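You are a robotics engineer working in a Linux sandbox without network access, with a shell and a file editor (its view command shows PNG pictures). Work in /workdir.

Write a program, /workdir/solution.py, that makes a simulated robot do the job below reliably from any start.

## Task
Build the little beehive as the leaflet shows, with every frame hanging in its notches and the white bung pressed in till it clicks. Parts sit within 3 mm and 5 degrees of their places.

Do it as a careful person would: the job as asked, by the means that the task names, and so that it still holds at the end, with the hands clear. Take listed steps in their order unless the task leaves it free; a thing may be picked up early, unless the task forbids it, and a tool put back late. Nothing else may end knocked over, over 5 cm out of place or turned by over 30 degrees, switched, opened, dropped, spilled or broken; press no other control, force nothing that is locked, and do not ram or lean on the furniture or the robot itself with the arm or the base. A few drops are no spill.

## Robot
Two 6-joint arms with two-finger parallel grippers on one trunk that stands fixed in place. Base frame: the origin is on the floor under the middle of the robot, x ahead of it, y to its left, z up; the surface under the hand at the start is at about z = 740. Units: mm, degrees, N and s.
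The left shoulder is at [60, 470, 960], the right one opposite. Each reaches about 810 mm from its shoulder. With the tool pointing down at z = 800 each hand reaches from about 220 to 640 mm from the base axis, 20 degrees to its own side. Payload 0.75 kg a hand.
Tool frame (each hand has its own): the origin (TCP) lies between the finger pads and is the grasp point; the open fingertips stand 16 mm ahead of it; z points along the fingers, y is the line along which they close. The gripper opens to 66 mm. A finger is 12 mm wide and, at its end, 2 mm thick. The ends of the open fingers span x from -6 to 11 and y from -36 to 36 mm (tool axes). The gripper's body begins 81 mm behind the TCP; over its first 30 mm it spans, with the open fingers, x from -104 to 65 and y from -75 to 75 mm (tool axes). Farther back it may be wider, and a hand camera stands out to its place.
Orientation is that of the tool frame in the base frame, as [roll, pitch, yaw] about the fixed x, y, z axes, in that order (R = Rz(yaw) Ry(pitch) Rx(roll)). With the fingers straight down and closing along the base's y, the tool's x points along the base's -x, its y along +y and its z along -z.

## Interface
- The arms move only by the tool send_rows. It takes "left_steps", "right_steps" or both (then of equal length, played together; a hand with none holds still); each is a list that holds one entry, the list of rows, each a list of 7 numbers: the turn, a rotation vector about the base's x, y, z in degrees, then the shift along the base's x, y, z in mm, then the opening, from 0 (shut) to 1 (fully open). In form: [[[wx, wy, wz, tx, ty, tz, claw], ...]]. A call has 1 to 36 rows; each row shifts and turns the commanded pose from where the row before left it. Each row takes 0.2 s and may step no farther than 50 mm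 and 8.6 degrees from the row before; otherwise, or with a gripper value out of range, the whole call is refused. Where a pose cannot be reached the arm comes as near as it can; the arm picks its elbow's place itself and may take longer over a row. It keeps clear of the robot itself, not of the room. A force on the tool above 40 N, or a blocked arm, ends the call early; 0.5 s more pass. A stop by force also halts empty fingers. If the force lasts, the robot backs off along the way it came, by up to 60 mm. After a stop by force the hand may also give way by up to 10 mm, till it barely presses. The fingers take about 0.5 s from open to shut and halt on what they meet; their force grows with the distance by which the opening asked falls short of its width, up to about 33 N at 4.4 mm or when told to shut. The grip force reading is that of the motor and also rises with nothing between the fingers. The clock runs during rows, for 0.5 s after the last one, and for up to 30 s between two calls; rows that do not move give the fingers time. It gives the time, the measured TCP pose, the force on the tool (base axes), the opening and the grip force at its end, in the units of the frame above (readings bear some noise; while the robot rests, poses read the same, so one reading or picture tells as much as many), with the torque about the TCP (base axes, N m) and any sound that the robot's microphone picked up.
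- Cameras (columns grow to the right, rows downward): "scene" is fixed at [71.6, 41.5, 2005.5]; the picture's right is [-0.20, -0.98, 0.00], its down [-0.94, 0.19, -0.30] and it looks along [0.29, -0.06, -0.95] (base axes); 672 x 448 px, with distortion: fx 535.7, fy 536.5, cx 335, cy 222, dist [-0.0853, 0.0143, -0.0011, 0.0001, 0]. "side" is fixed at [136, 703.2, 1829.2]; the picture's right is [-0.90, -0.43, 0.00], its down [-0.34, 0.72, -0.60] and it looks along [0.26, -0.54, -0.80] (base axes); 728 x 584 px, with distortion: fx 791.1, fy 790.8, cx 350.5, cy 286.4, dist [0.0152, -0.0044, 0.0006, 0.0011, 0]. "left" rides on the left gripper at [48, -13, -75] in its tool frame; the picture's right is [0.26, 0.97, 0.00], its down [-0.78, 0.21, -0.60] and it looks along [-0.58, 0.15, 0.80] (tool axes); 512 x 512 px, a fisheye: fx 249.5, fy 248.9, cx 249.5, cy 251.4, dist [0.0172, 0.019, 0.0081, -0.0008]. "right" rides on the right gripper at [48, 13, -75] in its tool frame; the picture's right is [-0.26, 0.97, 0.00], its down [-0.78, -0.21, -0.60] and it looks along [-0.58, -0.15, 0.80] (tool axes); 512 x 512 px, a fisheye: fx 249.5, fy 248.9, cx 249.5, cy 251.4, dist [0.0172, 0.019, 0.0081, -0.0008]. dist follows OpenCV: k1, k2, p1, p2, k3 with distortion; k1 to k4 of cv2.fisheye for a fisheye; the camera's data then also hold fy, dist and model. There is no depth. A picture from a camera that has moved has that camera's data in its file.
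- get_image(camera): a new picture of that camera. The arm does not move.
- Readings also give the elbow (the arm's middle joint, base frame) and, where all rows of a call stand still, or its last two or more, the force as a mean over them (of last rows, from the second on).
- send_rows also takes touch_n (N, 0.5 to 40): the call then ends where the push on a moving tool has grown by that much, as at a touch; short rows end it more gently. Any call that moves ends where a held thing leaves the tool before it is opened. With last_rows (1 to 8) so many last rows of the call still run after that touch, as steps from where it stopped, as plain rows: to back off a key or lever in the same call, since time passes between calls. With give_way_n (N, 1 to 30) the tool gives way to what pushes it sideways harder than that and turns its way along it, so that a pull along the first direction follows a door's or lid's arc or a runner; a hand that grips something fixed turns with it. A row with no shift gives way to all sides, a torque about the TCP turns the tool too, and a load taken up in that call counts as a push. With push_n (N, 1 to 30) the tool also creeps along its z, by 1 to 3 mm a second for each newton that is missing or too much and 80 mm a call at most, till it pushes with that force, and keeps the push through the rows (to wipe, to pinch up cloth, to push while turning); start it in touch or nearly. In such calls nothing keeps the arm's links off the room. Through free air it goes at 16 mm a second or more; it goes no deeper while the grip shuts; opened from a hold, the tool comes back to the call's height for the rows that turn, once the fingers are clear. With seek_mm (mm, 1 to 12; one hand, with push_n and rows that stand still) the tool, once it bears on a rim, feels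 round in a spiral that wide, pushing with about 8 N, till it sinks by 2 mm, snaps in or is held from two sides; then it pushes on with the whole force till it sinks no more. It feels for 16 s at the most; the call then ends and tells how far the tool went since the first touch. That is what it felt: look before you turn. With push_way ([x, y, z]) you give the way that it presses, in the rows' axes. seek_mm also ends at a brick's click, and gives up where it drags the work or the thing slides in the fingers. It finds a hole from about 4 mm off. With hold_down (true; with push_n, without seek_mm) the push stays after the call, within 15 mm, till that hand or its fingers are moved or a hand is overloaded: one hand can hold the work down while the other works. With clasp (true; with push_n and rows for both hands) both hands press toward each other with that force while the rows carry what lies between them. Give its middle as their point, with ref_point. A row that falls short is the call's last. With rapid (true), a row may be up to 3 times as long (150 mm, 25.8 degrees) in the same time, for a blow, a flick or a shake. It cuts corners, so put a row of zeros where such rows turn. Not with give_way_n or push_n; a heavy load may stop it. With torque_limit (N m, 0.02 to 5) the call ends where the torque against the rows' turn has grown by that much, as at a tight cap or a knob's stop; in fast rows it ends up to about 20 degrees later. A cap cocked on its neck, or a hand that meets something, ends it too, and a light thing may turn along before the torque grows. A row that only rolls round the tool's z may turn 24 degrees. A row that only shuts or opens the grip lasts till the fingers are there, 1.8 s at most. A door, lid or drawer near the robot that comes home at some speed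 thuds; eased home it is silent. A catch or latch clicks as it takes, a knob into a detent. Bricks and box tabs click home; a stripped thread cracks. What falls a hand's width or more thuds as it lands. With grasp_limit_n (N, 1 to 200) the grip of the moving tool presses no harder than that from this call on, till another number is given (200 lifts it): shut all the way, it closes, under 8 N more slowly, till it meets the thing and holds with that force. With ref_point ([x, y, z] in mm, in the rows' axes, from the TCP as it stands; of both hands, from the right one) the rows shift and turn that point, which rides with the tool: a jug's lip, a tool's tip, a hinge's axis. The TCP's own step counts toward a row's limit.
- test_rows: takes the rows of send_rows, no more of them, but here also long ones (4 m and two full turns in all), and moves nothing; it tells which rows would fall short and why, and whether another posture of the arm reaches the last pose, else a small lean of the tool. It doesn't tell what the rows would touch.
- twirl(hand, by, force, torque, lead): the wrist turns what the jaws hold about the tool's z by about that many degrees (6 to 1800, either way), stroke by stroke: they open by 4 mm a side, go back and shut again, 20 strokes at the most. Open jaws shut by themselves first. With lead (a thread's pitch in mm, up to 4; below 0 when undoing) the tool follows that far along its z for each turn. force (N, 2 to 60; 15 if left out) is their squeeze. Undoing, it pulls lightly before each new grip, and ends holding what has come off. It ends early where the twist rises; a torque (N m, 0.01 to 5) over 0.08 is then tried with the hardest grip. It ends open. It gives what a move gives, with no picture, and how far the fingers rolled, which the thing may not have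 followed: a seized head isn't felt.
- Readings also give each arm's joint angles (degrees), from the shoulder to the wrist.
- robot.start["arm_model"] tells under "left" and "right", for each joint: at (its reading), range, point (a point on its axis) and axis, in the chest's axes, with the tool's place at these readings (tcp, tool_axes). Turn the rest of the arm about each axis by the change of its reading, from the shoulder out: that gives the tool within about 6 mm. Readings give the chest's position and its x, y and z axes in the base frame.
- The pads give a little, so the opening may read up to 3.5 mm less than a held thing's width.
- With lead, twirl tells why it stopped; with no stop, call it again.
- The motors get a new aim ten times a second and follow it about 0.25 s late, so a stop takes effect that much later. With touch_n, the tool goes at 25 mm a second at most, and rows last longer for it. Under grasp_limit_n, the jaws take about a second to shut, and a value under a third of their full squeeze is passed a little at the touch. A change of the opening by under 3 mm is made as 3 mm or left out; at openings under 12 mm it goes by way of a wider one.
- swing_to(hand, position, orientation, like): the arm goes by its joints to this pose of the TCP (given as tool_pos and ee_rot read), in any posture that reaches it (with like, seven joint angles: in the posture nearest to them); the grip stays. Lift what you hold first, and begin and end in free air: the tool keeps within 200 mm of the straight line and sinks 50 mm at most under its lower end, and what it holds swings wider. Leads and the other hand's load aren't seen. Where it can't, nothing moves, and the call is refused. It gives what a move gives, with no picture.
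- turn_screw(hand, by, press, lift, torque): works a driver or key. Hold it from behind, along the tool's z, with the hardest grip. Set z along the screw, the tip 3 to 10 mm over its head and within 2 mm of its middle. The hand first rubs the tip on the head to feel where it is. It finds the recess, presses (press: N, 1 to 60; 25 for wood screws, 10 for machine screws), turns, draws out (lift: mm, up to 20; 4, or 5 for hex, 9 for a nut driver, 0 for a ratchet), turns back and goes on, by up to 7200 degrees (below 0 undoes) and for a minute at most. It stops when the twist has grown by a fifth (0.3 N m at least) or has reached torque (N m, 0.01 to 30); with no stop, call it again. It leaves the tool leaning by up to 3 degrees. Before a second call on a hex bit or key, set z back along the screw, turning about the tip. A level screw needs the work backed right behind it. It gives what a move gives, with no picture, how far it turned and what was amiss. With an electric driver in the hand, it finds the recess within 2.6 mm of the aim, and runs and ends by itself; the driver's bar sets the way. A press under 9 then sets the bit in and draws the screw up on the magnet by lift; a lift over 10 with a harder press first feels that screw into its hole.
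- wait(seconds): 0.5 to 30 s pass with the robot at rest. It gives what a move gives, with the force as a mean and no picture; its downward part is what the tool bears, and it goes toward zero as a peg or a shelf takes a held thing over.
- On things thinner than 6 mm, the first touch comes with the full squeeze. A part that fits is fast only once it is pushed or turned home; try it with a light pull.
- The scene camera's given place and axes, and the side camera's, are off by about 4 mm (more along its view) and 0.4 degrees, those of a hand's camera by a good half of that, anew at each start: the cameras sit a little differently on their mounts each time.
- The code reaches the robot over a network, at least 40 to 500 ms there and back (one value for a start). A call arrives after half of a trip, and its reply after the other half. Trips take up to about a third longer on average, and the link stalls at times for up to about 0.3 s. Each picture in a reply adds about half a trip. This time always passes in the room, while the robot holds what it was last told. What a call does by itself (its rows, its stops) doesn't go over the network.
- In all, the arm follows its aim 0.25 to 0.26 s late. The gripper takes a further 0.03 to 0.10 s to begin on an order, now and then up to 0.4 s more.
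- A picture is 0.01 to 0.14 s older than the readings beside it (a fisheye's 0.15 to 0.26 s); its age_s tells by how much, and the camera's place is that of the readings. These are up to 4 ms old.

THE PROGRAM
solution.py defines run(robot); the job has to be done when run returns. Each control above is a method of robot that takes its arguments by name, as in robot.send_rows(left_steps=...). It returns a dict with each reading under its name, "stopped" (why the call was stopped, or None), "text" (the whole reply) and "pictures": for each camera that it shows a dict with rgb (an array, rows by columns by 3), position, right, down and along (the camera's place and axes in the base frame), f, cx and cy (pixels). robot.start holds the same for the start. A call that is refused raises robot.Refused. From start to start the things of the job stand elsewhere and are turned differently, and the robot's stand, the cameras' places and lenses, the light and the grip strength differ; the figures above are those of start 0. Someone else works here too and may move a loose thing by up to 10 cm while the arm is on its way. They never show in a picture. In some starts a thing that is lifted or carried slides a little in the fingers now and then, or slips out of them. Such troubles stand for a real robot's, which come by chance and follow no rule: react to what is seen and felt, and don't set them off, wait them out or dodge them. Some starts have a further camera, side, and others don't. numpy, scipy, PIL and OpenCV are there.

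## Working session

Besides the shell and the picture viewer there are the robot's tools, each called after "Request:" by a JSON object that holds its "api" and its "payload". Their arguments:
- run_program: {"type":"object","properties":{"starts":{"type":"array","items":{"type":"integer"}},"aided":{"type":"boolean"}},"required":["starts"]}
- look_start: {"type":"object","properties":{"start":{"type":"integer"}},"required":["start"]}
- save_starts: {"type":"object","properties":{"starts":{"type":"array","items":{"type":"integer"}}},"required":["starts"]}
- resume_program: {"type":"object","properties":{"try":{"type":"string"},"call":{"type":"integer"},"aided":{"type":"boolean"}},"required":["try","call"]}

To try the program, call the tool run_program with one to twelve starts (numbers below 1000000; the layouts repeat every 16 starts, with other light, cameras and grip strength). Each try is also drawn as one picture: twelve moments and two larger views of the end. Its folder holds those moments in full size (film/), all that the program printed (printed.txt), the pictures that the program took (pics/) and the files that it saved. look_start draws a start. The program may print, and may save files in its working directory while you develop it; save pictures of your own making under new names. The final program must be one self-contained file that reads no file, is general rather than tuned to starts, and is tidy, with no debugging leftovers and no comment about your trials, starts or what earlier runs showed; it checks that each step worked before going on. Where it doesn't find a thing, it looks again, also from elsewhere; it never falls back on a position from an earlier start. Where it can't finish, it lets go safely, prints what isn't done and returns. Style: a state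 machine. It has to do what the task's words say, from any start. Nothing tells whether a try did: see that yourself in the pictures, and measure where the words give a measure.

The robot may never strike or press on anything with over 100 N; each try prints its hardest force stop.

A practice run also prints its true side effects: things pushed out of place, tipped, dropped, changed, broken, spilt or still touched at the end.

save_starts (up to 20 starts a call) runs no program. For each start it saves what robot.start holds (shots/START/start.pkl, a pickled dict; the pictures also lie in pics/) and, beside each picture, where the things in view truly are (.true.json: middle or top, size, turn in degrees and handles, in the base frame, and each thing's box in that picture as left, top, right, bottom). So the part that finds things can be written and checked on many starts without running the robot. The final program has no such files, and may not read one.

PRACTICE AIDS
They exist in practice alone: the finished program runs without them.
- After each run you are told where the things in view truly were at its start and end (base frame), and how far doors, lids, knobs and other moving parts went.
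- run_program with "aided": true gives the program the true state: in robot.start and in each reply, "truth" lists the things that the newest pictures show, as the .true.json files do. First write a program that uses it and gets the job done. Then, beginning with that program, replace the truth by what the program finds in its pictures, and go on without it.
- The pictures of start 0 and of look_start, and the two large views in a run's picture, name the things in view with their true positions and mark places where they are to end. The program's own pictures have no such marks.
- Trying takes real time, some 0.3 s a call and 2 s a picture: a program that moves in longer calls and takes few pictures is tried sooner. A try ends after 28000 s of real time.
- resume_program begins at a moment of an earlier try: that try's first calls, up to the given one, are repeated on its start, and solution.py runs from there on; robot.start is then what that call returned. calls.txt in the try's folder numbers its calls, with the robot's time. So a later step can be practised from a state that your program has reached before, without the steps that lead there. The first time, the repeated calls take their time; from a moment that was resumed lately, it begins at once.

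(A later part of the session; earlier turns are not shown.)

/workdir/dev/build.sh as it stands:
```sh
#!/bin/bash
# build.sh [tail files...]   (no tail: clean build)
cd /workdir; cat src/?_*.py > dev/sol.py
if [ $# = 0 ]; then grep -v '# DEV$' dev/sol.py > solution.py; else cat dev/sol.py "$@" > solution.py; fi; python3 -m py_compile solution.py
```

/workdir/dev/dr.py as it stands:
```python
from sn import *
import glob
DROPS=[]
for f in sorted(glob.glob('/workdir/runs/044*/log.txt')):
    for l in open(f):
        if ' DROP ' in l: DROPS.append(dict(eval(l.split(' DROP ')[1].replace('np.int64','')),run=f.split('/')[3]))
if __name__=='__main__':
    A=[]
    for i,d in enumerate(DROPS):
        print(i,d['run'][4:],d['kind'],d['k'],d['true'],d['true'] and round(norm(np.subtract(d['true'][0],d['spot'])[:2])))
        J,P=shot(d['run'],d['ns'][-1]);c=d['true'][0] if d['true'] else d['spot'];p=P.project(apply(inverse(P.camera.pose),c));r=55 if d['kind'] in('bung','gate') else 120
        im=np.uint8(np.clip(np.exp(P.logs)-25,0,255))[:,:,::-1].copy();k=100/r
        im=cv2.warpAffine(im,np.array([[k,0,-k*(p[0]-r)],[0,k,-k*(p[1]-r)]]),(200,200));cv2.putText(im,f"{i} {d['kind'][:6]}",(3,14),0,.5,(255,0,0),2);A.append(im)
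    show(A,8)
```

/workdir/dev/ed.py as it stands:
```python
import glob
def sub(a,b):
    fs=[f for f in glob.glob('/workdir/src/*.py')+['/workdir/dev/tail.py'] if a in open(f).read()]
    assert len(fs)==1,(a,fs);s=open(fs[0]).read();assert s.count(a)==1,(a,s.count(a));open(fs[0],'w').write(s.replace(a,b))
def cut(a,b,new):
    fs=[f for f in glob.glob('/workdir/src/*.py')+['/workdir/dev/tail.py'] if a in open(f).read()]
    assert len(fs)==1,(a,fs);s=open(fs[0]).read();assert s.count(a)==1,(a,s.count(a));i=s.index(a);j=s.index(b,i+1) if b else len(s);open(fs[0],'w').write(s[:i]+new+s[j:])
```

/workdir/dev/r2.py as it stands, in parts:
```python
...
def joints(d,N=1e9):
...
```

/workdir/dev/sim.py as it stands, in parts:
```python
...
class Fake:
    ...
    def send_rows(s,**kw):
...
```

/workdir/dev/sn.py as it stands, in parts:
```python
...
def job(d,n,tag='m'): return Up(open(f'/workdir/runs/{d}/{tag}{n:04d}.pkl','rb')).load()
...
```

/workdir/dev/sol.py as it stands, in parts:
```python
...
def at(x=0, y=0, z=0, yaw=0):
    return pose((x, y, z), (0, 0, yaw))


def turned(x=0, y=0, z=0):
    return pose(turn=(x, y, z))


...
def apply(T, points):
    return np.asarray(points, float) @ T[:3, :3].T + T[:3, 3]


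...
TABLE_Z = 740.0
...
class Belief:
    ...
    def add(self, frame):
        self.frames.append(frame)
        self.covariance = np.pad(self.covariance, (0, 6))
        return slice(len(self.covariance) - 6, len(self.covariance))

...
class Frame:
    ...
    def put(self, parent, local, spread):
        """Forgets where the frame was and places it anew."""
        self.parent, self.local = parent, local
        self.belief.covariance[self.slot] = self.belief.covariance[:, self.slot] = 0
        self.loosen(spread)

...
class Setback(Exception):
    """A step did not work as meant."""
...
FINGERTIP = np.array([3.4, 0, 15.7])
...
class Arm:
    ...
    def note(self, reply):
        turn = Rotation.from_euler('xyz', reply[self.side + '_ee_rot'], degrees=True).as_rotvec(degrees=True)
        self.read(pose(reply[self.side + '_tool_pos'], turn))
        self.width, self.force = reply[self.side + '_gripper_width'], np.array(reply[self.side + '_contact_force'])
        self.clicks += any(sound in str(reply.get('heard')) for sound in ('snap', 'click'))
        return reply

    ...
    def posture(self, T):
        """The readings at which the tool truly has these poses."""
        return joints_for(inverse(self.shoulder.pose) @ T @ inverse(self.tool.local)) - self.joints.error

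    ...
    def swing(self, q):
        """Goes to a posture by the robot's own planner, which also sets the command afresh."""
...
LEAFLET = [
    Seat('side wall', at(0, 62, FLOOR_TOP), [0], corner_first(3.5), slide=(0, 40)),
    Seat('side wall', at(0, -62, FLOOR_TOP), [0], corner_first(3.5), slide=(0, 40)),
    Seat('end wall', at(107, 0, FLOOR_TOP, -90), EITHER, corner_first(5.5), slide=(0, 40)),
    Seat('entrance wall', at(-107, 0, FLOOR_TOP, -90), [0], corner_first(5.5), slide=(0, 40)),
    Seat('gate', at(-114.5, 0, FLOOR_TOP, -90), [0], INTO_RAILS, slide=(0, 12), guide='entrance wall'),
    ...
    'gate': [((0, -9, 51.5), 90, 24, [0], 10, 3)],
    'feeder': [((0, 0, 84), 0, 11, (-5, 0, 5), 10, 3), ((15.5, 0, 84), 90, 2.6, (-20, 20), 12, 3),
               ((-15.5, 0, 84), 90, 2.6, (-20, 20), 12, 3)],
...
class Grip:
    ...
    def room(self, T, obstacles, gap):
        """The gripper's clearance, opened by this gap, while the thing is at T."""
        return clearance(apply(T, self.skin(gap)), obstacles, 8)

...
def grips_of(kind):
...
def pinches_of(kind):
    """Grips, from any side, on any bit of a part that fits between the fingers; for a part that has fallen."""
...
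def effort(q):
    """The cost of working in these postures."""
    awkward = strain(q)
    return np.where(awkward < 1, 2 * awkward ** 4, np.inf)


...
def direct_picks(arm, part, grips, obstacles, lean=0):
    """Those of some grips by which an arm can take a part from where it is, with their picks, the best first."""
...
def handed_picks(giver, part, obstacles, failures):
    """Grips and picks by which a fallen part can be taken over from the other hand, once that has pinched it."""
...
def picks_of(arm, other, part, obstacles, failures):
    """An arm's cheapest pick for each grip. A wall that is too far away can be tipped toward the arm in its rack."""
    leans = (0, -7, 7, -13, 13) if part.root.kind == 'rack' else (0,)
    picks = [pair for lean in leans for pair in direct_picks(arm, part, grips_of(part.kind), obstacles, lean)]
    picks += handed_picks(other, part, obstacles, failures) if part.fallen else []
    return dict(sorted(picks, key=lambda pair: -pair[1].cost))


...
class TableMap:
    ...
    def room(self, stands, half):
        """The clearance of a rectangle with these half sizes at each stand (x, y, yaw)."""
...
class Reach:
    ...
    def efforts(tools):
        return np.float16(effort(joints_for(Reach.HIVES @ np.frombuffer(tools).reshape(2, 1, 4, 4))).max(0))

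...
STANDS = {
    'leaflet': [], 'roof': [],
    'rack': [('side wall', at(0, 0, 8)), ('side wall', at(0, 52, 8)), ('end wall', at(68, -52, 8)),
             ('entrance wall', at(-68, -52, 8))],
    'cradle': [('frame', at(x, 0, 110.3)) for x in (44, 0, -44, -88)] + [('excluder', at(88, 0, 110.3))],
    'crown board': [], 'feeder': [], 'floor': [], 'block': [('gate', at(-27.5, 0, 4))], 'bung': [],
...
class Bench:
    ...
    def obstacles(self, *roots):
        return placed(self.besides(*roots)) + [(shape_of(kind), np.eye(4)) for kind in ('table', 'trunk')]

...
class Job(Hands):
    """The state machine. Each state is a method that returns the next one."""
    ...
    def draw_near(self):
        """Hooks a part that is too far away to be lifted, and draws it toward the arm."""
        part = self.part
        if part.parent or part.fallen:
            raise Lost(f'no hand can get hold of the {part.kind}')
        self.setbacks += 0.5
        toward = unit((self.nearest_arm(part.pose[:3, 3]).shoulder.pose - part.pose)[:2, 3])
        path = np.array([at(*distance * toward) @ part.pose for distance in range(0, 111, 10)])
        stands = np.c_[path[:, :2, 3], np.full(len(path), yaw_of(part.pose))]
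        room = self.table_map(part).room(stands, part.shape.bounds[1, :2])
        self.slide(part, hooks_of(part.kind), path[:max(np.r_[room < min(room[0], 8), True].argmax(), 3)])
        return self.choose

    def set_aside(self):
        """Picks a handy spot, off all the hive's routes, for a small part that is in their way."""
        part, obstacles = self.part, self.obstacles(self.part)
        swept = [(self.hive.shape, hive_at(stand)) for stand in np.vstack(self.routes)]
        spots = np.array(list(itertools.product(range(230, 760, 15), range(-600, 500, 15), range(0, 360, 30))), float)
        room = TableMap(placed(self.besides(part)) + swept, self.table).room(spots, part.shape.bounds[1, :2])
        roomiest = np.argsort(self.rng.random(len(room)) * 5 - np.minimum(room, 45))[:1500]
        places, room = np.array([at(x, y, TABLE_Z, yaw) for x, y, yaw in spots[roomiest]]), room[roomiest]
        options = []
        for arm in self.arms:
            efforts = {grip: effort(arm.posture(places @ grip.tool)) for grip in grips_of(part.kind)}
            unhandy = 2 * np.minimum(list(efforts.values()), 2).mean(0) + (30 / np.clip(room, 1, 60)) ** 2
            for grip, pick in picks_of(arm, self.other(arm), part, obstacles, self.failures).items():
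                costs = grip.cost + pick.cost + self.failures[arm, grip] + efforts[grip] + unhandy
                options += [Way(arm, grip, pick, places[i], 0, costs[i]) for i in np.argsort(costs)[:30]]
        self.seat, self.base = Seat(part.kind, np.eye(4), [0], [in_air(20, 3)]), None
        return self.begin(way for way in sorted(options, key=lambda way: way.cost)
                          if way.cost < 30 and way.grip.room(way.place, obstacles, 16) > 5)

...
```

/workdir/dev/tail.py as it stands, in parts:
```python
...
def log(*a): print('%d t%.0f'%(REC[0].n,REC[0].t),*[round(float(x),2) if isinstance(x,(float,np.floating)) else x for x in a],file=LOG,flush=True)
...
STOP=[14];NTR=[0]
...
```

View /workdir/dev/a.png

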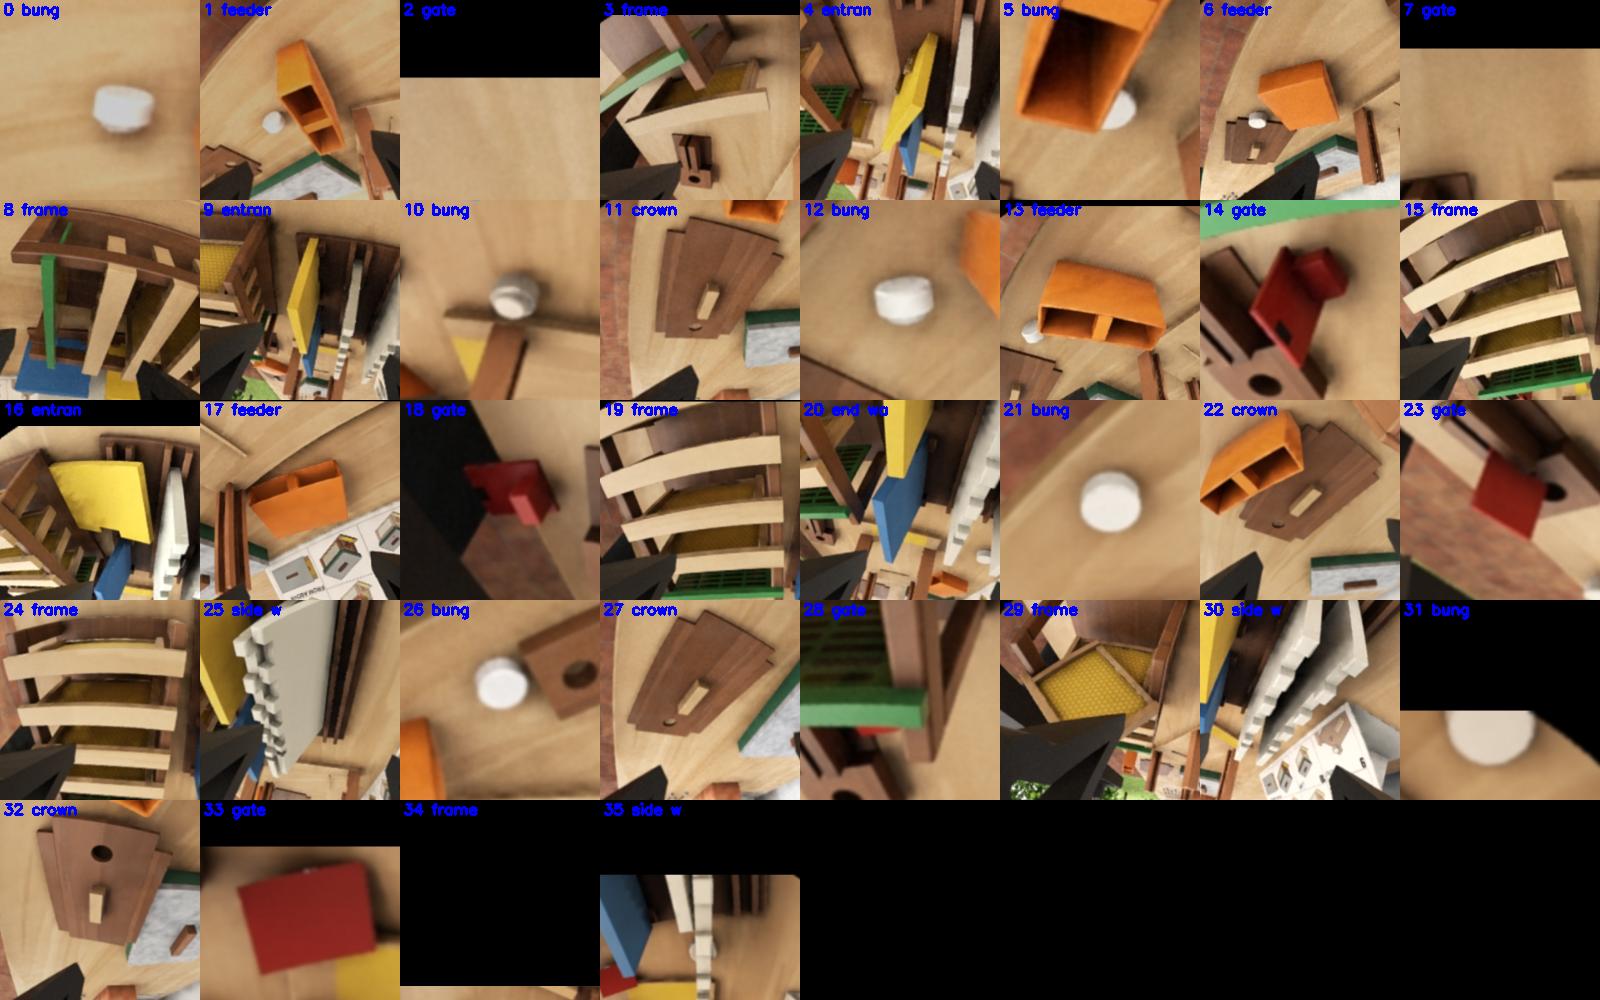

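```bash
cd /workdir/dev; export OMP_NUM_THREADS=1 OPENBLAS_NUM_THREADS=1
cat > t.py <<'E'
from dr import *
d=DROPS[6];J=job(d['run'],d['ns'][-1]);part=J.bodies[d['index']]
part.fallen=True
P=pinches_of('feeder');ob=J.obstacles(part)[-2:]
print(collections.Counter(round(p.width,1) for p in P))
T=at(450,-200,TABLE_Z+16.6)@turned(y=90)@at(z=-42)
part.put(None,T,np.ones(6))
G=[p for p in P if p.room(T,ob,12)>1.5]
for p in sorted(G,key=lambda p:p.cost)[:30]:
    W=T@p.tool;print('%.1f w%.0f'%(p.cost,p.width),apply(p.tool,FINGERTIP),'pitch %.0f'%np.degrees(np.arcsin(-W[2,2])),'xz %.1f'%W[2,0],'room %.1f'%p.room(T,ob,12))
print(len(G))
for x,y in((350,-200),(450,-200),(580,-150),(450,0),(400,-400)):
  o=[]
  for yaw in range(0,360,30):
    part.local=at(x,y,TABLE_Z+16.6,yaw)@turned(y=90)@at(z=-42)
    o.append('/'.join(str(len(list(direct_picks(a,part,G,ob)))) for a in J.arms))
  print(x,y,o)
E
python3 t.py
```

```text
Counter({np.float64(2.5): 3030, np.float64(11.4): 1472, np.float64(2.2): 499})
0.8 w11 [ 8.1  0.0 74.1] pitch 33 xz -0.8 room 3.7
0.8 w11 [ 8.5  0.0 74.1] pitch 32 xz -0.8 room 3.0
0.8 w11 [ 8.0  0.0 74.5] pitch 32 xz -0.8 room 3.6
1.0 w11 [ 7.2  0.0 76.4] pitch 45 xz 0.7 room 4.8
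1.0 w11 [ 5.0  0.0 75.6] pitch 30 xz -0.9 room 2.0
1.0 w11 [ 8.4  0.0 75.8] pitch 33 xz -0.8 room 3.4
1.1 w11 [ 5.4  0.0 76.3] pitch 31 xz -0.9 room 5.2
1.2 w2 [ 8.1 52.6 76.0] pitch 34 xz -0.8 room 3.8
1.4 w11 [ 6.5  0.0 77.8] pitch 31 xz -0.9 room 2.8
1.5 w11 [ 7.3  0.0 78.3] pitch 34 xz -0.8 room 4.6
1.9 w11 [ 3.0  0.0 79.2] pitch 29 xz -0.9 room 2.4
2.3 w11 [ 2.2  0.0 79.8] pitch 32 xz -0.9 room 8.0
2.5 w11 [ 7.9  0.0 80.3] pitch 35 xz -0.8 room 4.0
2.5 w2 [  5.6 -52.6  80.1] pitch 40 xz -0.8 room 6.6
2.7 w11 [ 0.7  0.0 80.3] pitch 34 xz -0.8 room 8.0
2.7 w11 [10.2  0.0 81.7] pitch 46 xz 0.7 room 2.6
16
350 -200 ['0/5', '0/1', '0/2', '15/12', '3/15', '0/0', '0/0', '0/0', '0/2', '0/15', '0/16', '0/16']
450 -200 ['0/0', '0/0', '0/0', '0/0', '0/16', '0/16', '0/12', '0/0', '0/6', '0/16', '0/16', '0/2']
580 -150 ['0/0', '0/0', '0/0', '0/0', '0/0', '0/15', '0/16', '0/1', '0/16', '0/15', '0/0', '0/0']
450 0 ['0/0', '0/0', '3/0', '16/0', '1/0', '16/1', '15/15', '1/16', '0/13', '0/16', '0/4', '0/0']
400 -400 ['0/2', '0/3', '0/16', '0/16', '0/15', '0/1', '0/0', '0/0', '0/3', '0/16', '0/16', '0/16']
```

```bash
cd /workdir/runs; grep -l "left the\|leaves\|slipped" */printed.txt | wc -l; for f in $(grep -l "left the\|leaves\|slipped" 03[5-9]*/printed.txt 04[0-35]*/printed.txt); do echo "$f: $(grep -c Setback $f) | $(grep -m2 'left the\|leaves\|slipped' $f | cut -c1-130| tr '\n' ';') | $(tail -1 $f | cut -c1-40)"; done; ls -d 03[5-9]* 04[0-35]* | cut -c1-3 | uniq -c | tr '\n' ' '
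```

```text
19
041_start237/printed.txt: 12 | Setback: the left arm stopped: stopped in row 8 (left hand): the held thing left the tool; the commanded pose is now the measured ;Setback: the right arm stopped: stopped in row 6 (right hand): the held thing left the tool; the commanded pose is now the measure; | The hive is built.
041_start240/printed.txt: 16 | Setback: the left arm stopped: stopped in row 5 (left hand): the held thing left the tool; the commanded pose is now the measured ; | The hive is built.
041_start246/printed.txt: 12 | Setback: the right arm stopped: stopped in row 5 (right hand): the held thing left the tool; the commanded pose is now the measure;Setback: the right arm stopped: stopped in row 8 (right hand): the held thing left the tool; the commanded pose is now the measure; | The hive is built.
042_start260/printed.txt: 13 | Setback: the left arm stopped: stopped in row 11 (left hand): the held thing left the tool; the commanded pose is now the measured; | Not fitted: frame, frame, frame, crown b
043_start265/printed.txt: 3 | Setback: the left arm stopped: stopped in row 12 (left hand): the held thing left the tool; the commanded pose is now the measured; | Not fitted: side wall, side wall, end wa
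043_start267/printed.txt: 2 | Setback: the left arm stopped: stopped in row 8 (left hand): the held thing left the tool; the commanded pose is now the measured ;Setback: the left arm stopped: stopped in row 7 (left hand): the held thing left the tool; the commanded pose is now the measured ; | The hive is built.
045_start279/printed.txt: 3 | Setback: the left arm stopped: stopped in row 7 (left hand): the held thing left the tool; the commanded pose is now the measured ; | Not fitted: feeder, excluder, frame, fra
      1 035       1 036       1 037      12 038       1 039       1 040       6 041       8 042      12 043      12 045 
```

```bash
cd /workdir/dev; export OMP_NUM_THREADS=1 OPENBLAS_NUM_THREADS=1
cat > e1.py <<'E'
from ed import *
sub('''    picks += handed_picks(other, part, obstacles, failures) if part.fallen else []
''','''    if part.fallen:
        picks += itertools.islice(direct_picks(arm, part, pinches_of(part.kind), obstacles), 60)
        picks += handed_picks(other, part, obstacles, failures)
''')
sub("((0, 0, 84), 0, 11, (-5, 0, 5), 10, 3)","((0, 0, 84), 0, 11, (-5, 0, 5, 8), 10, 3)")
sub('''        if part.parent or part.fallen:
            raise Lost''','''        if part.fallen and part.kind in STANDS:
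            return self.set_aside
        if part.parent or part.fallen:
            raise Lost''')
sub('''        """Picks a handy spot, off all the hive's routes, for a small part that is in their way."""''',
'''        """Picks a handy spot, off all the hive's routes, for a part that is in their way or has to be stood up."""''')
sub('''            efforts = {grip: effort(arm.posture(places @ grip.tool)) for grip in grips_of(part.kind)}
            unhandy = 2 * np.minimum(list(efforts.values()), 2).mean(0) + (30 / np.clip(room, 1, 60)) ** 2
''','''            efforts = [effort(arm.posture(places @ grip.tool)) for grip in grips_of(part.kind)]
            unhandy = 2 * np.minimum(efforts, 2).mean(0) + (30 / np.clip(room, 1, 60)) ** 2
''')
sub('''                costs = grip.cost + pick.cost + self.failures[arm, grip] + efforts[grip] + unhandy
''','''                costs = unhandy + effort(arm.posture(places @ grip.tool))
                costs += grip.cost + pick.cost + self.failures[arm, grip]
''')
E
python3 e1.py
cat > drop2.py <<'E'

# ---- parts let go on the way, the job goes on
DROP_P={'side wall':.0,'end wall':.0,'entrance wall':.0,'gate':.5,'feeder':.5,'excluder':.5,'frame':.25,'crown board':.4,'bung':.6,'roof':.4}
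STOP[0]=60;G=[None];DONE=set()
def carry(J,_c=Job.carry):
    if G[0] is None: G[0]=np.random.default_rng(int(abs(J.cameras['scene'].local[0,3])*1e4))
    arm,part=J.way.arm,J.part
    if id(part) in DONE or getattr(part,'dropped',0) or G[0].random()>DROP_P[part.kind]: DONE.add(id(part));return _c(J)
    part.dropped=1
    def cut(rows):
        del arm.send;k=int(G[0].integers(4,max(min(len(rows)-3,17),5)))
        rows=[[*map(float,r),0. if n<k else min(arm.width+10,66)/66] for n,r in enumerate(rows)][:k+3]
        arm.note(arm.robot.send_rows(**{arm.side+'_steps':[rows]}));arm.note(arm.robot.send_rows(**{arm.side+'_steps':[[[0.]*7]*3]}));arm.swing(arm.joints.reading)
        log('DROP',part.kind,k);raise Setback('let go on purpose')
    def travel(a,goal):
        del J.travel;arm.send=cut
        try: J.travel(a,goal)
        finally: arm.__dict__.pop('send',None)
    def watch(*a):
        del J.watch;r=J.watch(*a);J.travel=travel;return r
    J.watch=watch
    try: return _c(J)
    finally: J.__dict__.pop('travel',None);J.__dict__.pop('watch',None)
Job.carry=carry
def finish(J,_f=Job.finish):
    _f(J)
    if len(J.fitted)<len(LEAFLET) and 'wall' not in J.part.kind and J.part.kind!='crown board' and LEAFLET[len(J.fitted)].kind==J.part.kind:
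        log('GIVEUP',J.part.kind);J.fitted[LEAFLET[len(J.fitted)]]=J.part;J.setbacks=0;J.doubtful.clear();J.failures.clear();return J.choose
Job.finish=finish
E
./build.sh dev/tail.py; timeout 550 python3 sim.py 0 3 7 9; ./build.sh dev/tail.py dev/drop2.py
```

```text
0: 14 done t954 cpu55 SET_ASIDE
     HITS {'press:bung:hand-bung': -6}
3: 14 done t785 cpu43 
     HITS {'press:bung:hand-bung': -6}
7: 14 done t1018 cpu51 SET_ASIDE DRAW_NEAR
     HITS {'press:bung:hand-bung': -7}
9: 14 done t884 cpu36 DRAW_NEAR
     HITS {'press:bung:hand-bung': -6}
```

Request:
{"api": "run_program", "payload": {"starts": [3,5,9,10], "aided": true}}

```text
start 3: the program ran to its end; ended at 2692 s after 1190 calls; force stops 0; side effects: none; picture: runs/046_start3/film.png
truly, at the start (base frame, mm): hive floor middle [489.0, -54.0, 809.0], turned -85.0 degrees; notched side wall middle [531.0, 281.0, 798.0], turned -90.0 degrees; notched side wall middle [583.0, 281.0, 798.0], turned -90.0 degrees; end wall middle [479.0, 213.0, 798.0], turned -90.0 degrees; entrance wall middle [475.0, 349.0, 798.0], turned -90.0 degrees; wax frame middle [331.0, 352.0, 808.0], turned -78.0 degrees; wax frame middle [341.0, 309.0, 808.0], turned -78.0 degrees; wax frame middle [350.0, 267.0, 808.0], turned -78.0 degrees; wax frame middle [360.0, 224.0, 808.0], turned -78.0 degrees; queen excluder middle [369.0, 181.0, 802.0], turned -78.0 degrees; candy feeder middle [325.0, -167.0, 782.0], turned 128.0 degrees; entrance gate middle [281.0, 57.0, 770.0], turned -68.0 degrees; crown board middle [312.0, -415.0, 751.0], turned -80.0 degrees; hive roof middle [512.0, -428.0, 768.0], turned 90.0 degrees; feed hole bung middle [298.0, -258.0, 750.0], turned -82.0 degrees;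 frame cradle middle [350.0, 267.0, 791.0], turned -78.0 degrees
truly, at the end (base frame, mm): hive floor middle [427.0, -45.0, 809.0], turned -107.0 degrees; notched side wall middle [481.0, -82.0, 802.0], turned -107.0 degrees; notched side wall middle [362.0, -45.0, 802.0], turned -107.0 degrees; end wall middle [390.0, -167.0, 802.0], turned -17.0 degrees; entrance wall middle [454.0, 42.0, 802.0], turned 163.0 degrees; wax frame middle [331.0, 354.0, 808.0], turned -78.0 degrees; wax frame middle [340.0, 311.0, 808.0], turned -78.0 degrees; wax frame middle [349.0, 268.0, 808.0], turned -78.0 degrees; wax frame middle [414.0, -86.0, 809.0], turned -108.0 degrees; queen excluder middle [429.0, -28.0, 755.0], turned 160.0 degrees; candy feeder middle [399.0, -136.0, 794.0], turned 73.0 degrees; entrance gate middle [459.0, 55.0, 778.0], turned 163.0 degrees; crown board middle [317.0, -405.0, 751.0], turned -80.0 degrees; hive roof middle [512.0, -428.0, 768.0], turned 90.0 degrees; feed hole bung middle [298.0, -258.0, 750.0], turned -82.0 degrees
Setback: let go on purpose
Setback: the excluder is nowhere to be seen
Setback: the excluder is nowhere to be seen
Setback: the left hand finds no free way
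Setback: the left hand finds no free way
Setback: the left hand finds no free way out
Setback: the left hand finds no free way out
Setback: the left hand finds no free way
Setback: no hand can bring the frame to its place
Setback: no hand can bring the frame to its place
Setback: no hand can bring the frame to its place
Setback: no hand can bring the frame to its place
Setback: no hand can bring the frame to its place
Setback: the right hand finds no free way
Setback: the right hand finds no free way
Setback: the right hand finds no free way
Setback: the right hand finds no free way
Setback: the right hand finds no free way
Setback: the right hand finds no free way
Setback: the right hand finds no free way
Setback: the right hand finds no free way
Setback: the right hand finds no free way
Setback: the right hand finds no free way
Setback: the right hand finds no free way
Setback: the right hand finds no free way
Not fitted: crown board, bung, roof

start 5: the program ran to its end; ended at 496 s after 225 calls; force stops 0; side effects: none; picture: runs/046_start5/film.png
truly, at the start (base frame, mm): hive floor middle [540.0, -48.0, 809.0], turned 2.0 degrees; notched side wall middle [552.0, 251.0, 798.0], turned -90.0 degrees; notched side wall middle [604.0, 251.0, 798.0], turned -90.0 degrees; end wall middle [500.0, 183.0, 798.0], turned -90.0 degrees; entrance wall middle [496.0, 319.0, 798.0], turned -90.0 degrees; wax frame middle [391.0, 329.0, 808.0], turned -96.0 degrees; wax frame middle [386.0, 285.0, 808.0], turned -96.0 degrees; wax frame middle [382.0, 241.0, 808.0], turned -96.0 degrees; wax frame middle [378.0, 197.0, 808.0], turned -96.0 degrees; queen excluder middle [373.0, 154.0, 802.0], turned -96.0 degrees; candy feeder middle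 [401.0, -232.0, 782.0], turned 138.0 degrees; entrance gate middle [328.0, 42.0, 770.0], turned -86.0 degrees; crown board middle [415.0, -439.0, 751.0], turned -76.0 degrees; hive roof middle [738.0, -470.0, 768.0], turned 27.0 degrees; feed hole bung middle [299.0, -183.0, 750.0], turned 26.0 degrees; frame cradle middle [382.0, 241.0, 791.0], turned -96.0 degrees
truly, at the end (base frame, mm): hive floor middle [517.0, 26.0, 809.0], turned -177.0 degrees; notched side wall middle [502.0, -37.0, 802.0], turned -177.0 degrees; notched side wall middle [494.0, 86.0, 802.0], turned -177.0 degrees; end wall middle [559.0, 192.0, 765.0], turned -98.0 degrees; entrance wall middle [497.0, 319.0, 798.0], turned -90.0 degrees; wax frame middle [391.0, 329.0, 808.0], turned -96.0 degrees; wax frame middle [386.0, 285.0, 808.0], turned -96.0 degrees; wax frame middle [382.0, 241.0, 808.0], turned -96.0 degrees; wax frame middle [378.0, 197.0, 808.0], turned -96.0 degrees; queen excluder middle [373.0, 154.0, 802.0], turned -96.0 degrees; candy feeder middle [401.0, -232.0, 782.0], turned 138.0 degrees; entrance gate middle [328.0, 42.0, 770.0], turned -86.0 degrees; crown board middle [415.0, -439.0, 751.0], turned -76.0 degrees; hive roof middle [738.0, -470.0, 768.0], turned 27.0 degrees; feed hole bung middle [299.0, -183.0, 750.0], turned 26.0 degrees
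Setback: the left arm stopped: stopped in row 5 (left hand): the held thing left the tool; the commanded pose is now the measured one
Setback: no hand can get hold of the end wall
Setback: no hand can get hold of the end wall
Not fitted: end wall, entrance wall, gate, feeder, excluder, frame, frame, frame, frame, crown board, bung, roof

start 9: the program ran to its end; ended at 3060 s after 1410 calls; force stops 0; side effects: none; picture: runs/046_start9/film.png
truly, at the start (base frame, mm): hive floor middle [537.0, -11.0, 809.0], turned -123.0 degrees; notched side wall middle [575.0, 317.0, 798.0], turned -77.0 degrees; notched side wall middle [625.0, 329.0, 798.0], turned -77.0 degrees; end wall middle [540.0, 239.0, 798.0], turned -77.0 degrees; entrance wall middle [505.0, 371.0, 798.0], turned -77.0 degrees; wax frame middle [353.0, 382.0, 808.0], turned -89.0 degrees; wax frame middle [354.0, 338.0, 808.0], turned -89.0 degrees; wax frame middle [354.0, 294.0, 808.0], turned -89.0 degrees; wax frame middle [354.0, 250.0, 808.0], turned -89.0 degrees; queen excluder middle [355.0, 206.0, 802.0], turned -89.0 degrees; candy feeder middle [354.0, -105.0, 782.0], turned -14.0 degrees; entrance gate middle [330.0, 99.0, 770.0], turned -91.0 degrees; crown board middle [398.0, -336.0, 751.0], turned -96.0 degrees; hive roof middle [605.0, -332.0, 768.0], turned -86.0 degrees; feed hole bung middle [293.0, -152.0, 750.0], turned -6.0 degrees; small parts block middle [340.0, 71.0, 753.0], turned -91.0 degrees
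truly, at the end (base frame, mm): hive floor middle [414.0, -41.0, 809.0], turned -130.0 degrees; notched side wall middle [450.0, -96.0, 802.0], turned -130.0 degrees; notched side wall middle [354.0, -17.0, 802.0], turned -130.0 degrees; end wall middle [334.0, -139.0, 802.0], turned -39.0 degrees; entrance wall middle [473.0, 30.0, 802.0], turned 140.0 degrees; wax frame middle [353.0, 382.0, 808.0], turned -89.0 degrees; wax frame middle [354.0, 338.0, 808.0], turned -89.0 degrees; wax frame middle [352.0, 306.0, 853.0], turned -88.0 degrees; wax frame middle [355.0, 250.0, 808.0], turned -89.0 degrees; queen excluder middle [420.0, -33.0, 853.0], turned 67.0 degrees; candy feeder middle [356.0, -117.0, 794.0], turned 51.0 degrees; entrance gate middle [353.0, 105.0, 758.0], turned -97.0 degrees; crown board middle [429.0, -422.0, 751.0], turned -97.0 degrees; hive roof middle [605.0, -332.0, 768.0], turned -86.0 degrees; feed hole bung middle [293.0, -152.0, 750.0], turned -6.0 degrees; frame cradle middle [354.0, 294.0, 791.0], turned -89.0 degrees
Setback: let go on purpose
Setback: the gate has moved
Setback: the left arm stopped: left hand out of reach, approached as far as the arm can
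Setback: the gate has moved
Setback: the fingers missed the gate
Setback: the fingers missed the gate
Setback: the fingers missed the gate
Setback: the block is nowhere to be seen
Setback: let go on purpose
Setback: let go on purpose
Setback: the excluder is nowhere to be seen
Setback: the excluder is nowhere to be seen
Setback: no hand can bring the frame to its place
Setback: let go on purpose
Setback: the left hand finds no free way
Setback: the left hand finds no free way
Setback: the left hand finds no free way
Setback: the left hand finds no free way
Setback: the left hand finds no free way
Setback: the left hand finds no free way
Setback: the left hand finds no free way
Setback: the left hand finds no free way
Setback: no hand can get hold of the frame
Setback: no hand can get hold of the frame
Setback: no hand can bring the frame to its place
Setback: no hand can bring the frame to its place
Setback: the right hand finds no free way
Setback: the right hand finds no free way
Setback: the crown board is not where it was
Setback: the right hand finds no free way
Setback: the right hand finds no free way
Setback: the right hand finds no free way
Setback: the right hand finds no free way
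Setback: the right hand finds no free way
Setback: the right hand finds no free way
Setback: the right hand finds no free way
Setback: the right hand finds no free way
Setback: the right hand finds no free way
Not fitted: crown board, bung, roof

start 10: the program ran to its end; ended at 5261 s after 2523 calls; force stops 0; side effects: none; picture: runs/046_start10/film.png
truly, at the start (base frame, mm): hive floor middle [565.0, 0.0, 809.0], turned -112.0 degrees; notched side wall middle [597.0, 335.0, 798.0], turned -78.0 degrees; notched side wall middle [647.0, 346.0, 798.0], turned -78.0 degrees; end wall middle [559.0, 258.0, 798.0], turned -78.0 degrees; entrance wall middle [528.0, 390.0, 798.0], turned -78.0 degrees; wax frame middle [360.0, 446.0, 808.0], turned -78.0 degrees; wax frame middle [369.0, 403.0, 808.0], turned -78.0 degrees; wax frame middle [378.0, 360.0, 808.0], turned -78.0 degrees; wax frame middle [388.0, 317.0, 808.0], turned -78.0 degrees; queen excluder middle [397.0, 274.0, 802.0], turned -78.0 degrees; candy feeder middle [363.0, -122.0, 782.0], turned 69.0 degrees; entrance gate middle [363.0, 114.0, 770.0], turned -105.0 degrees; crown board middle [401.0, -416.0, 751.0], turned 87.0 degrees; hive roof middle [586.0, -324.0, 768.0], turned -89.0 degrees; feed hole bung middle [400.0, -198.0, 750.0], turned -97.0 degrees; small parts block middle [366.0, 85.0, 753.0], turned -105.0 degrees
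truly, at the end (base frame, mm): hive floor middle [458.0, -49.0, 809.0], turned -149.0 degrees; notched side wall middle [474.0, -112.0, 802.0], turned -149.0 degrees; notched side wall middle [410.0, -5.0, 802.0], turned -149.0 degrees; end wall middle [350.0, -114.0, 802.0], turned -59.0 degrees; entrance wall middle [537.0, -2.0, 802.0], turned 121.0 degrees; wax frame middle [360.0, 446.0, 808.0], turned -78.0 degrees; wax frame middle [425.0, -46.0, 867.0], turned 129.0 degrees; wax frame middle [447.0, -46.0, 845.0], turned 121.0 degrees; wax frame middle [388.0, 317.0, 808.0], turned -78.0 degrees; queen excluder middle [462.0, -41.0, 788.0], turned 119.0 degrees; candy feeder middle [378.0, -101.0, 794.0], turned 31.0 degrees; entrance gate middle [548.0, 4.0, 778.0], turned 121.0 degrees; crown board middle [423.0, -370.0, 751.0], turned 87.0 degrees; hive roof middle [587.0, -326.0, 768.0], turned -90.0 degrees; feed hole bung middle [400.0, -198.0, 750.0], turned -97.0 degrees; frame cradle middle [379.0, 360.0, 791.0], turned -78.0 degrees
Setback: let go on purpose
Setback: the right arm stopped: stopped in row 10 (right hand): the arm was blocked (hand on something outside); the commanded pose is now the measured one
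Setback: the left arm stopped: stopped in row 9 (left hand): the held thing left the tool; the commanded pose is now the measured one
Setback: the fingers did not get round the floor
Setback: let go on purpose
Setback: no hand can get hold of the excluder
Setback: no hand can get hold of the excluder
Setback: no hand can get hold of the frame
Setback: no hand can get hold of the frame
Setback: the frame does not go in
Setback: the frame has shifted too far in the fingers
Setback: the frame does not go in
Setback: the left arm is at the end of its reach
Setback: the left arm is at the end of its reach
Setback: the frame does not go in
Setback: the left arm is at the end of its reach
Setback: the frame does not go in
Setback: the left arm is at the end of its reach
Setback: the frame does not go in
Setback: the left arm is at the end of its reach
Setback: the frame does not go in
Setback: let go on purpose
Setback: the left arm is at the end of its reach
Setback: the left arm is at the end of its reach
Setback: the left arm is at the end of its reach
Setback: the left arm is at the end of its reach
Setback: the frame does not go in
Setback: the left arm is at the end of its reach
Setback: the frame is nowhere to be seen
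Setback: the crown board is not where it was
Setback: the frame is nowhere to be seen
Setback: the frame is nowhere to be seen
Not fitted: crown board, bung, roof
```

```bash
cd /workdir/runs; for s in 3 5 9 10; do echo "#### $s"; grep -E "DROP|TRACE|TROUBLE|GIVEUP|pick_up|hold_out|CHECK|Trace" 046_start$s/log.txt | awk '/DROP|left the tool/{f=1} f' | awk '{print} /GIVEUP/{n++; if(n>=(s==9?2:1))exit}' s=$s | cut -c1-170 | sed 's/  */ /g' | head -48; done
```

```text
#### 3
445 t796 DROP excluder 12
445 t796 TROUBLE let go on purpose
461 t849 TRACE excluder 0 [465.8 54.7 814.8] z [-0.0 -0.5 -0.8] yaw 63 tilt 147 [([465.0, 54.0, 810.0], -110.0, 83)]
463 t856 TRACE excluder 0.0 [471.3 52.7 742.9] z [-0.3 -1.0 0.0] yaw -106 tilt 88 [([465.0, 54.0, 810.0], -110.0, 83)]
465 t872 TRACE excluder 0.0 [471.3 52.7 742.9] z [-0.3 -1.0 0.0] yaw -106 tilt 88 [([465.0, 54.0, 810.0], -110.0, 83)]
467 t898 TRACE excluder 0.0 [471.3 52.7 742.9] z [-0.3 -1.0 0.0] yaw -106 tilt 88 [([465.0, 54.0, 810.0], -110.0, 83)]
470 t938 TRACE excluder 0.0 [471.3 52.7 742.9] z [-0.3 -1.0 0.0] yaw -106 tilt 88 [([465.0, 54.0, 810.0], -110.0, 83)]
472 t971 TRACE excluder 0.0 [471.3 52.7 742.9] z [-0.3 -1.0 0.0] yaw -106 tilt 88 [([465.0, 54.0, 810.0], -110.0, 83)]
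474 t1006 TRACE excluder 0.0 [473.1 58.7 742.9] z [-0.4 -0.9 0.0] yaw -109 tilt 88 [([465.0, 54.0, 810.0], -110.0, 83)]
494 t1104 TROUBLE the excluder is nowhere to be seen
506 t1135 TRACE excluder 0 [464.7 52.9 813.5] z [ 1.0 -0.3 0.0] yaw 72 tilt 88 [([465.0, 54.0, 810.0], -110.0, 83)]
508 t1142 TRACE excluder 0.01 [463.6 61.7 742.9] z [0.3 0.9 0.0] yaw -109 tilt 88 [([465.0, 54.0, 810.0], -110.0, 83)]
510 t1160 TRACE excluder 0.0 [472.1 55.9 742.9] z [ 0.9 -0.4 0.0] yaw -23 tilt 89 [([465.0, 54.0, 810.0], -110.0, 83)]
512 t1183 TRACE excluder 0.0 [467.4 53.0 742.9] z [-0.4 -0.9 0.0] yaw -114 tilt 88 [([465.0, 54.0, 810.0], -110.0, 83)]
515 t1220 TRACE excluder 0.0 [467.4 53.0 742.9] z [-0.4 -0.9 0.0] yaw -114 tilt 88 [([465.0, 54.0, 810.0], -110.0, 83)]
517 t1253 TRACE excluder 0.0 [467.4 53.0 742.9] z [-0.4 -0.9 0.0] yaw -114 tilt 88 [([465.0, 54.0, 810.0], -110.0, 83)]
519 t1288 TRACE excluder 0.0 [467.4 53.0 742.9] z [-0.4 -0.9 0.0] yaw -114 tilt 88 [([465.0, 54.0, 810.0], -110.0, 83)]
541 t1388 TROUBLE the excluder is nowhere to be seen
549 t1410 GIVEUP excluder
#### 5
196 t377 TROUBLE the left arm stopped: stopped in row 5 (left hand): the held thing left the tool; the commanded pose is now the measured one
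212 t421 TRACE end wall 0 [560.3 194.4 781.3] z [-0.9 0.2 -0.3] yaw -97 tilt 105 [([559.0, 192.0, 765.0], -98.0, 90)]
214 t428 TRACE end wall 0.82 [566.0 198.0 765.4] z [ 1.0 -0.1 -0.0] yaw -98 tilt 91 [([559.0, 192.0, 765.0], -98.0, 90)]
216 t446 TRACE end wall 0.83 [566.3 198.2 765.3] z [-1.0 0.1 0.0] yaw 82 tilt 89 [([559.0, 192.0, 765.0], -98.0, 90)]
217 t446 TROUBLE no hand can get hold of the end wall
221 t479 TROUBLE no hand can get hold of the end wall
#### 9
322 t542 DROP gate 9
322 t542 TROUBLE let go on purpose
329 t553 CHECK gate [-0.7 0.8 2.2 -0.7 -0.5 -0.1] T-B [ -7.7 23.6 -14.5] tilt 30
338 t570 TROUBLE the gate has moved
346 t588 TROUBLE the left arm stopped: left hand out of reach, approached as far as the arm can
359 t613 TROUBLE the gate has moved
376 t641 TROUBLE the fingers missed the gate
395 t684 TROUBLE the fingers missed the gate
413 t730 TROUBLE the fingers missed the gate
452 t835 TROUBLE the block is nowhere to be seen
460 t854 GIVEUP gate
476 t881 DROP feeder 10
476 t881 TROUBLE let go on purpose
486 t905 TRACE feeder 0 [400.4 -78.5 916.0] z [-0.2 1.0 0.1] yaw -167 tilt 85 [([391.0, -83.0, 920.0], 7.0, 0)]
488 t912 TRACE feeder 0.78 [398.5 -78.1 920.6] z [-0.0 -0.0 1.0] yaw -172 tilt 1 [([391.0, -83.0, 920.0], 7.0, 0)]
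490 t928 TRACE feeder 0.8 [398.5 -78.0 920.5] z [-0.0 -0.0 1.0] yaw -173 tilt 1 [([391.0, -83.0, 920.0], 7.0, 0)]
535 t1036 CHECK feeder [ 0.6 -0.2 1.4 -0.2 0.4 -0.1] T-B [-0.0 0.1 -1.4] tilt 0
551 t1070 DROP excluder 16
551 t1070 TROUBLE let go on purpose
567 t1120 TRACE excluder 0 [488.2 46.1 865.7] z [-0.6 0.7 0.4] yaw -43 tilt 65 [([486.0, 43.0, 853.0], 93.0, 110)]
569 t1126 TRACE excluder 0.0 [496.7 50.8 743.0] z [-0.4 -0.9 0.0] yaw -115 tilt 89 [([486.0, 43.0, 853.0], 93.0, 110)]
571 t1144 TRACE excluder 0.0 [496.5 57.4 746.6] z [-0.1 -1.0 -0.1] yaw -96 tilt 93 [([486.0, 43.0, 853.0], 93.0, 110)]
573 t1168 TRACE excluder 0.0 [500.9 47.7 742.9] z [-0.6 -0.8 0.0] yaw -129 tilt 88 [([486.0, 43.0, 853.0], 93.0, 110)]
575 t1196 TRACE excluder 0.0 [490.2 43.2 742.9] z [0.6 0.8 0.0] yaw -125 tilt 88 [([486.0, 43.0, 853.0], 93.0, 110)]
577 t1225 TRACE excluder 0.0 [493.1 60.0 742.9] z [-0.4 -0.9 0.0] yaw -112 tilt 88 [([486.0, 43.0, 853.0], 93.0, 110)]
579 t1258 TRACE excluder 0.0 [493.1 60.0 742.9] z [-0.4 -0.9 0.0] yaw -112 tilt 88 [([486.0, 43.0, 853.0], 93.0, 110)]
601 t1348 TROUBLE the excluder is nowhere to be seen
613 t1376 TRACE excluder 0 [488.4 51.8 838.1] z [-0.5 0.7 -0.5] yaw 161 tilt 122 [([486.0, 43.0, 853.0], 93.0, 110)]
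615 t1382 TRACE excluder 0.0 [483.9 47.6 742.9] z [0.5 0.9 0.0] yaw -121 tilt 88 [([486.0, 43.0, 853.0], 93.0, 110)]
617 t1400 TRACE excluder 0.02 [486.7 44.6 749.7] z [-0.5 -0.9 -0.1] yaw -119 tilt 97 [([486.0, 43.0, 853.0], 93.0, 110)]
619 t1426 TRACE excluder 0.0 [495.1 59.8 742.9] z [ 0.1 -1.0 0.0] yaw -85 tilt 88 [([486.0, 43.0, 853.0], 93.0, 110)]
621 t1454 TRACE excluder 0.0 [498.1 67.7 743.0] z [ 0.0 -1.0 0.0] yaw -93 tilt 88 [([486.0, 43.0, 853.0], 93.0, 110)]
623 t1484 TRACE excluder 0.0 [498.1 67.7 742.9] z [ 0.0 -1.0 0.0] yaw -90 tilt 88 [([486.0, 43.0, 853.0], 93.0, 110)]
625 t1518 TRACE excluder 0.0 [498.1 67.7 742.9] z [ 0.0 -1.0 0.0] yaw -90 tilt 88 [([486.0, 43.0, 853.0], 93.0, 110)]
647 t1609 TROUBLE the excluder is nowhere to be seen
655 t1629 GIVEUP excluder
#### 10
312 t593 DROP gate 5
312 t593 TROUBLE let go on purpose
327 t640 TRACE gate 0 [367.0 58.1 773.8] z [-0.2 0.3 -0.9] yaw -127 tilt 156 [([352.0, 49.0, 784.0], 59.0, 180)]
329 t646 TRACE gate 0.71 [357.7 59.5 782.9] z [ 0.0 -0.0 -1.0] yaw 59 tilt 179 [([352.0, 49.0, 784.0], 59.0, 180)]
331 t662 TRACE gate 0.72 [357.8 59.6 783.0] z [ 0.0 -0.0 -1.0] yaw 60 tilt 179 [([352.0, 49.0, 784.0], 59.0, 180)]
352 t720 == pick_up gate 
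370 t762 == hold_out gate 
397 t823 TROUBLE the right arm stopped: stopped in row 10 (right hand): the arm was blocked (hand on something outside); the commanded pose is now the measured one
405 t836 TROUBLE the left arm stopped: stopped in row 9 (left hand): the held thing left the tool; the commanded pose is now the measured one
426 t901 TRACE gate 0 [317.5 -12.0 758.2] z [-0.5 0.8 0.3] yaw 33 tilt 74 [([312.0, -20.0, 751.0], 31.0, 90)]
428 t909 TRACE gate 0.77 [317.2 -9.2 751.3] z [-0.5 0.9 -0.0] yaw 31 tilt 90 [([312.0, -20.0, 751.0], 31.0, 90)]
430 t926 TRACE gate 0.78 [317.5 -9.3 751.1] z [-0.5 0.9 -0.0] yaw 31 tilt 90 [([312.0, -20.0, 751.0], 31.0, 90)]
593 t1270 CHECK gate [-1.1 1.1 0.5 2.6 -0.0 1.3] T-B [ 1.4 -0.3 0.0] tilt 2
606 t1307 TROUBLE the fingers did not get round the floor
728 t1542 CHECK feeder [-0.2 0.2 1.5 -0.3 0.0 0.3] T-B [-0.2 0.0 -1.5] tilt 0
747 t1586 DROP excluder 14
747 t1586 TROUBLE let go on purpose
756 t1612 CHECK excluder [-59.2 4.3 -0.1 0.2 -0.4 -0.2] T-B [242.9 224.0 -11.7] tilt 84
757 t1612 TROUBLE no hand can get hold of the excluder
764 t1625 TROUBLE no hand can get hold of the excluder
772 t1653 GIVEUP excluder
```

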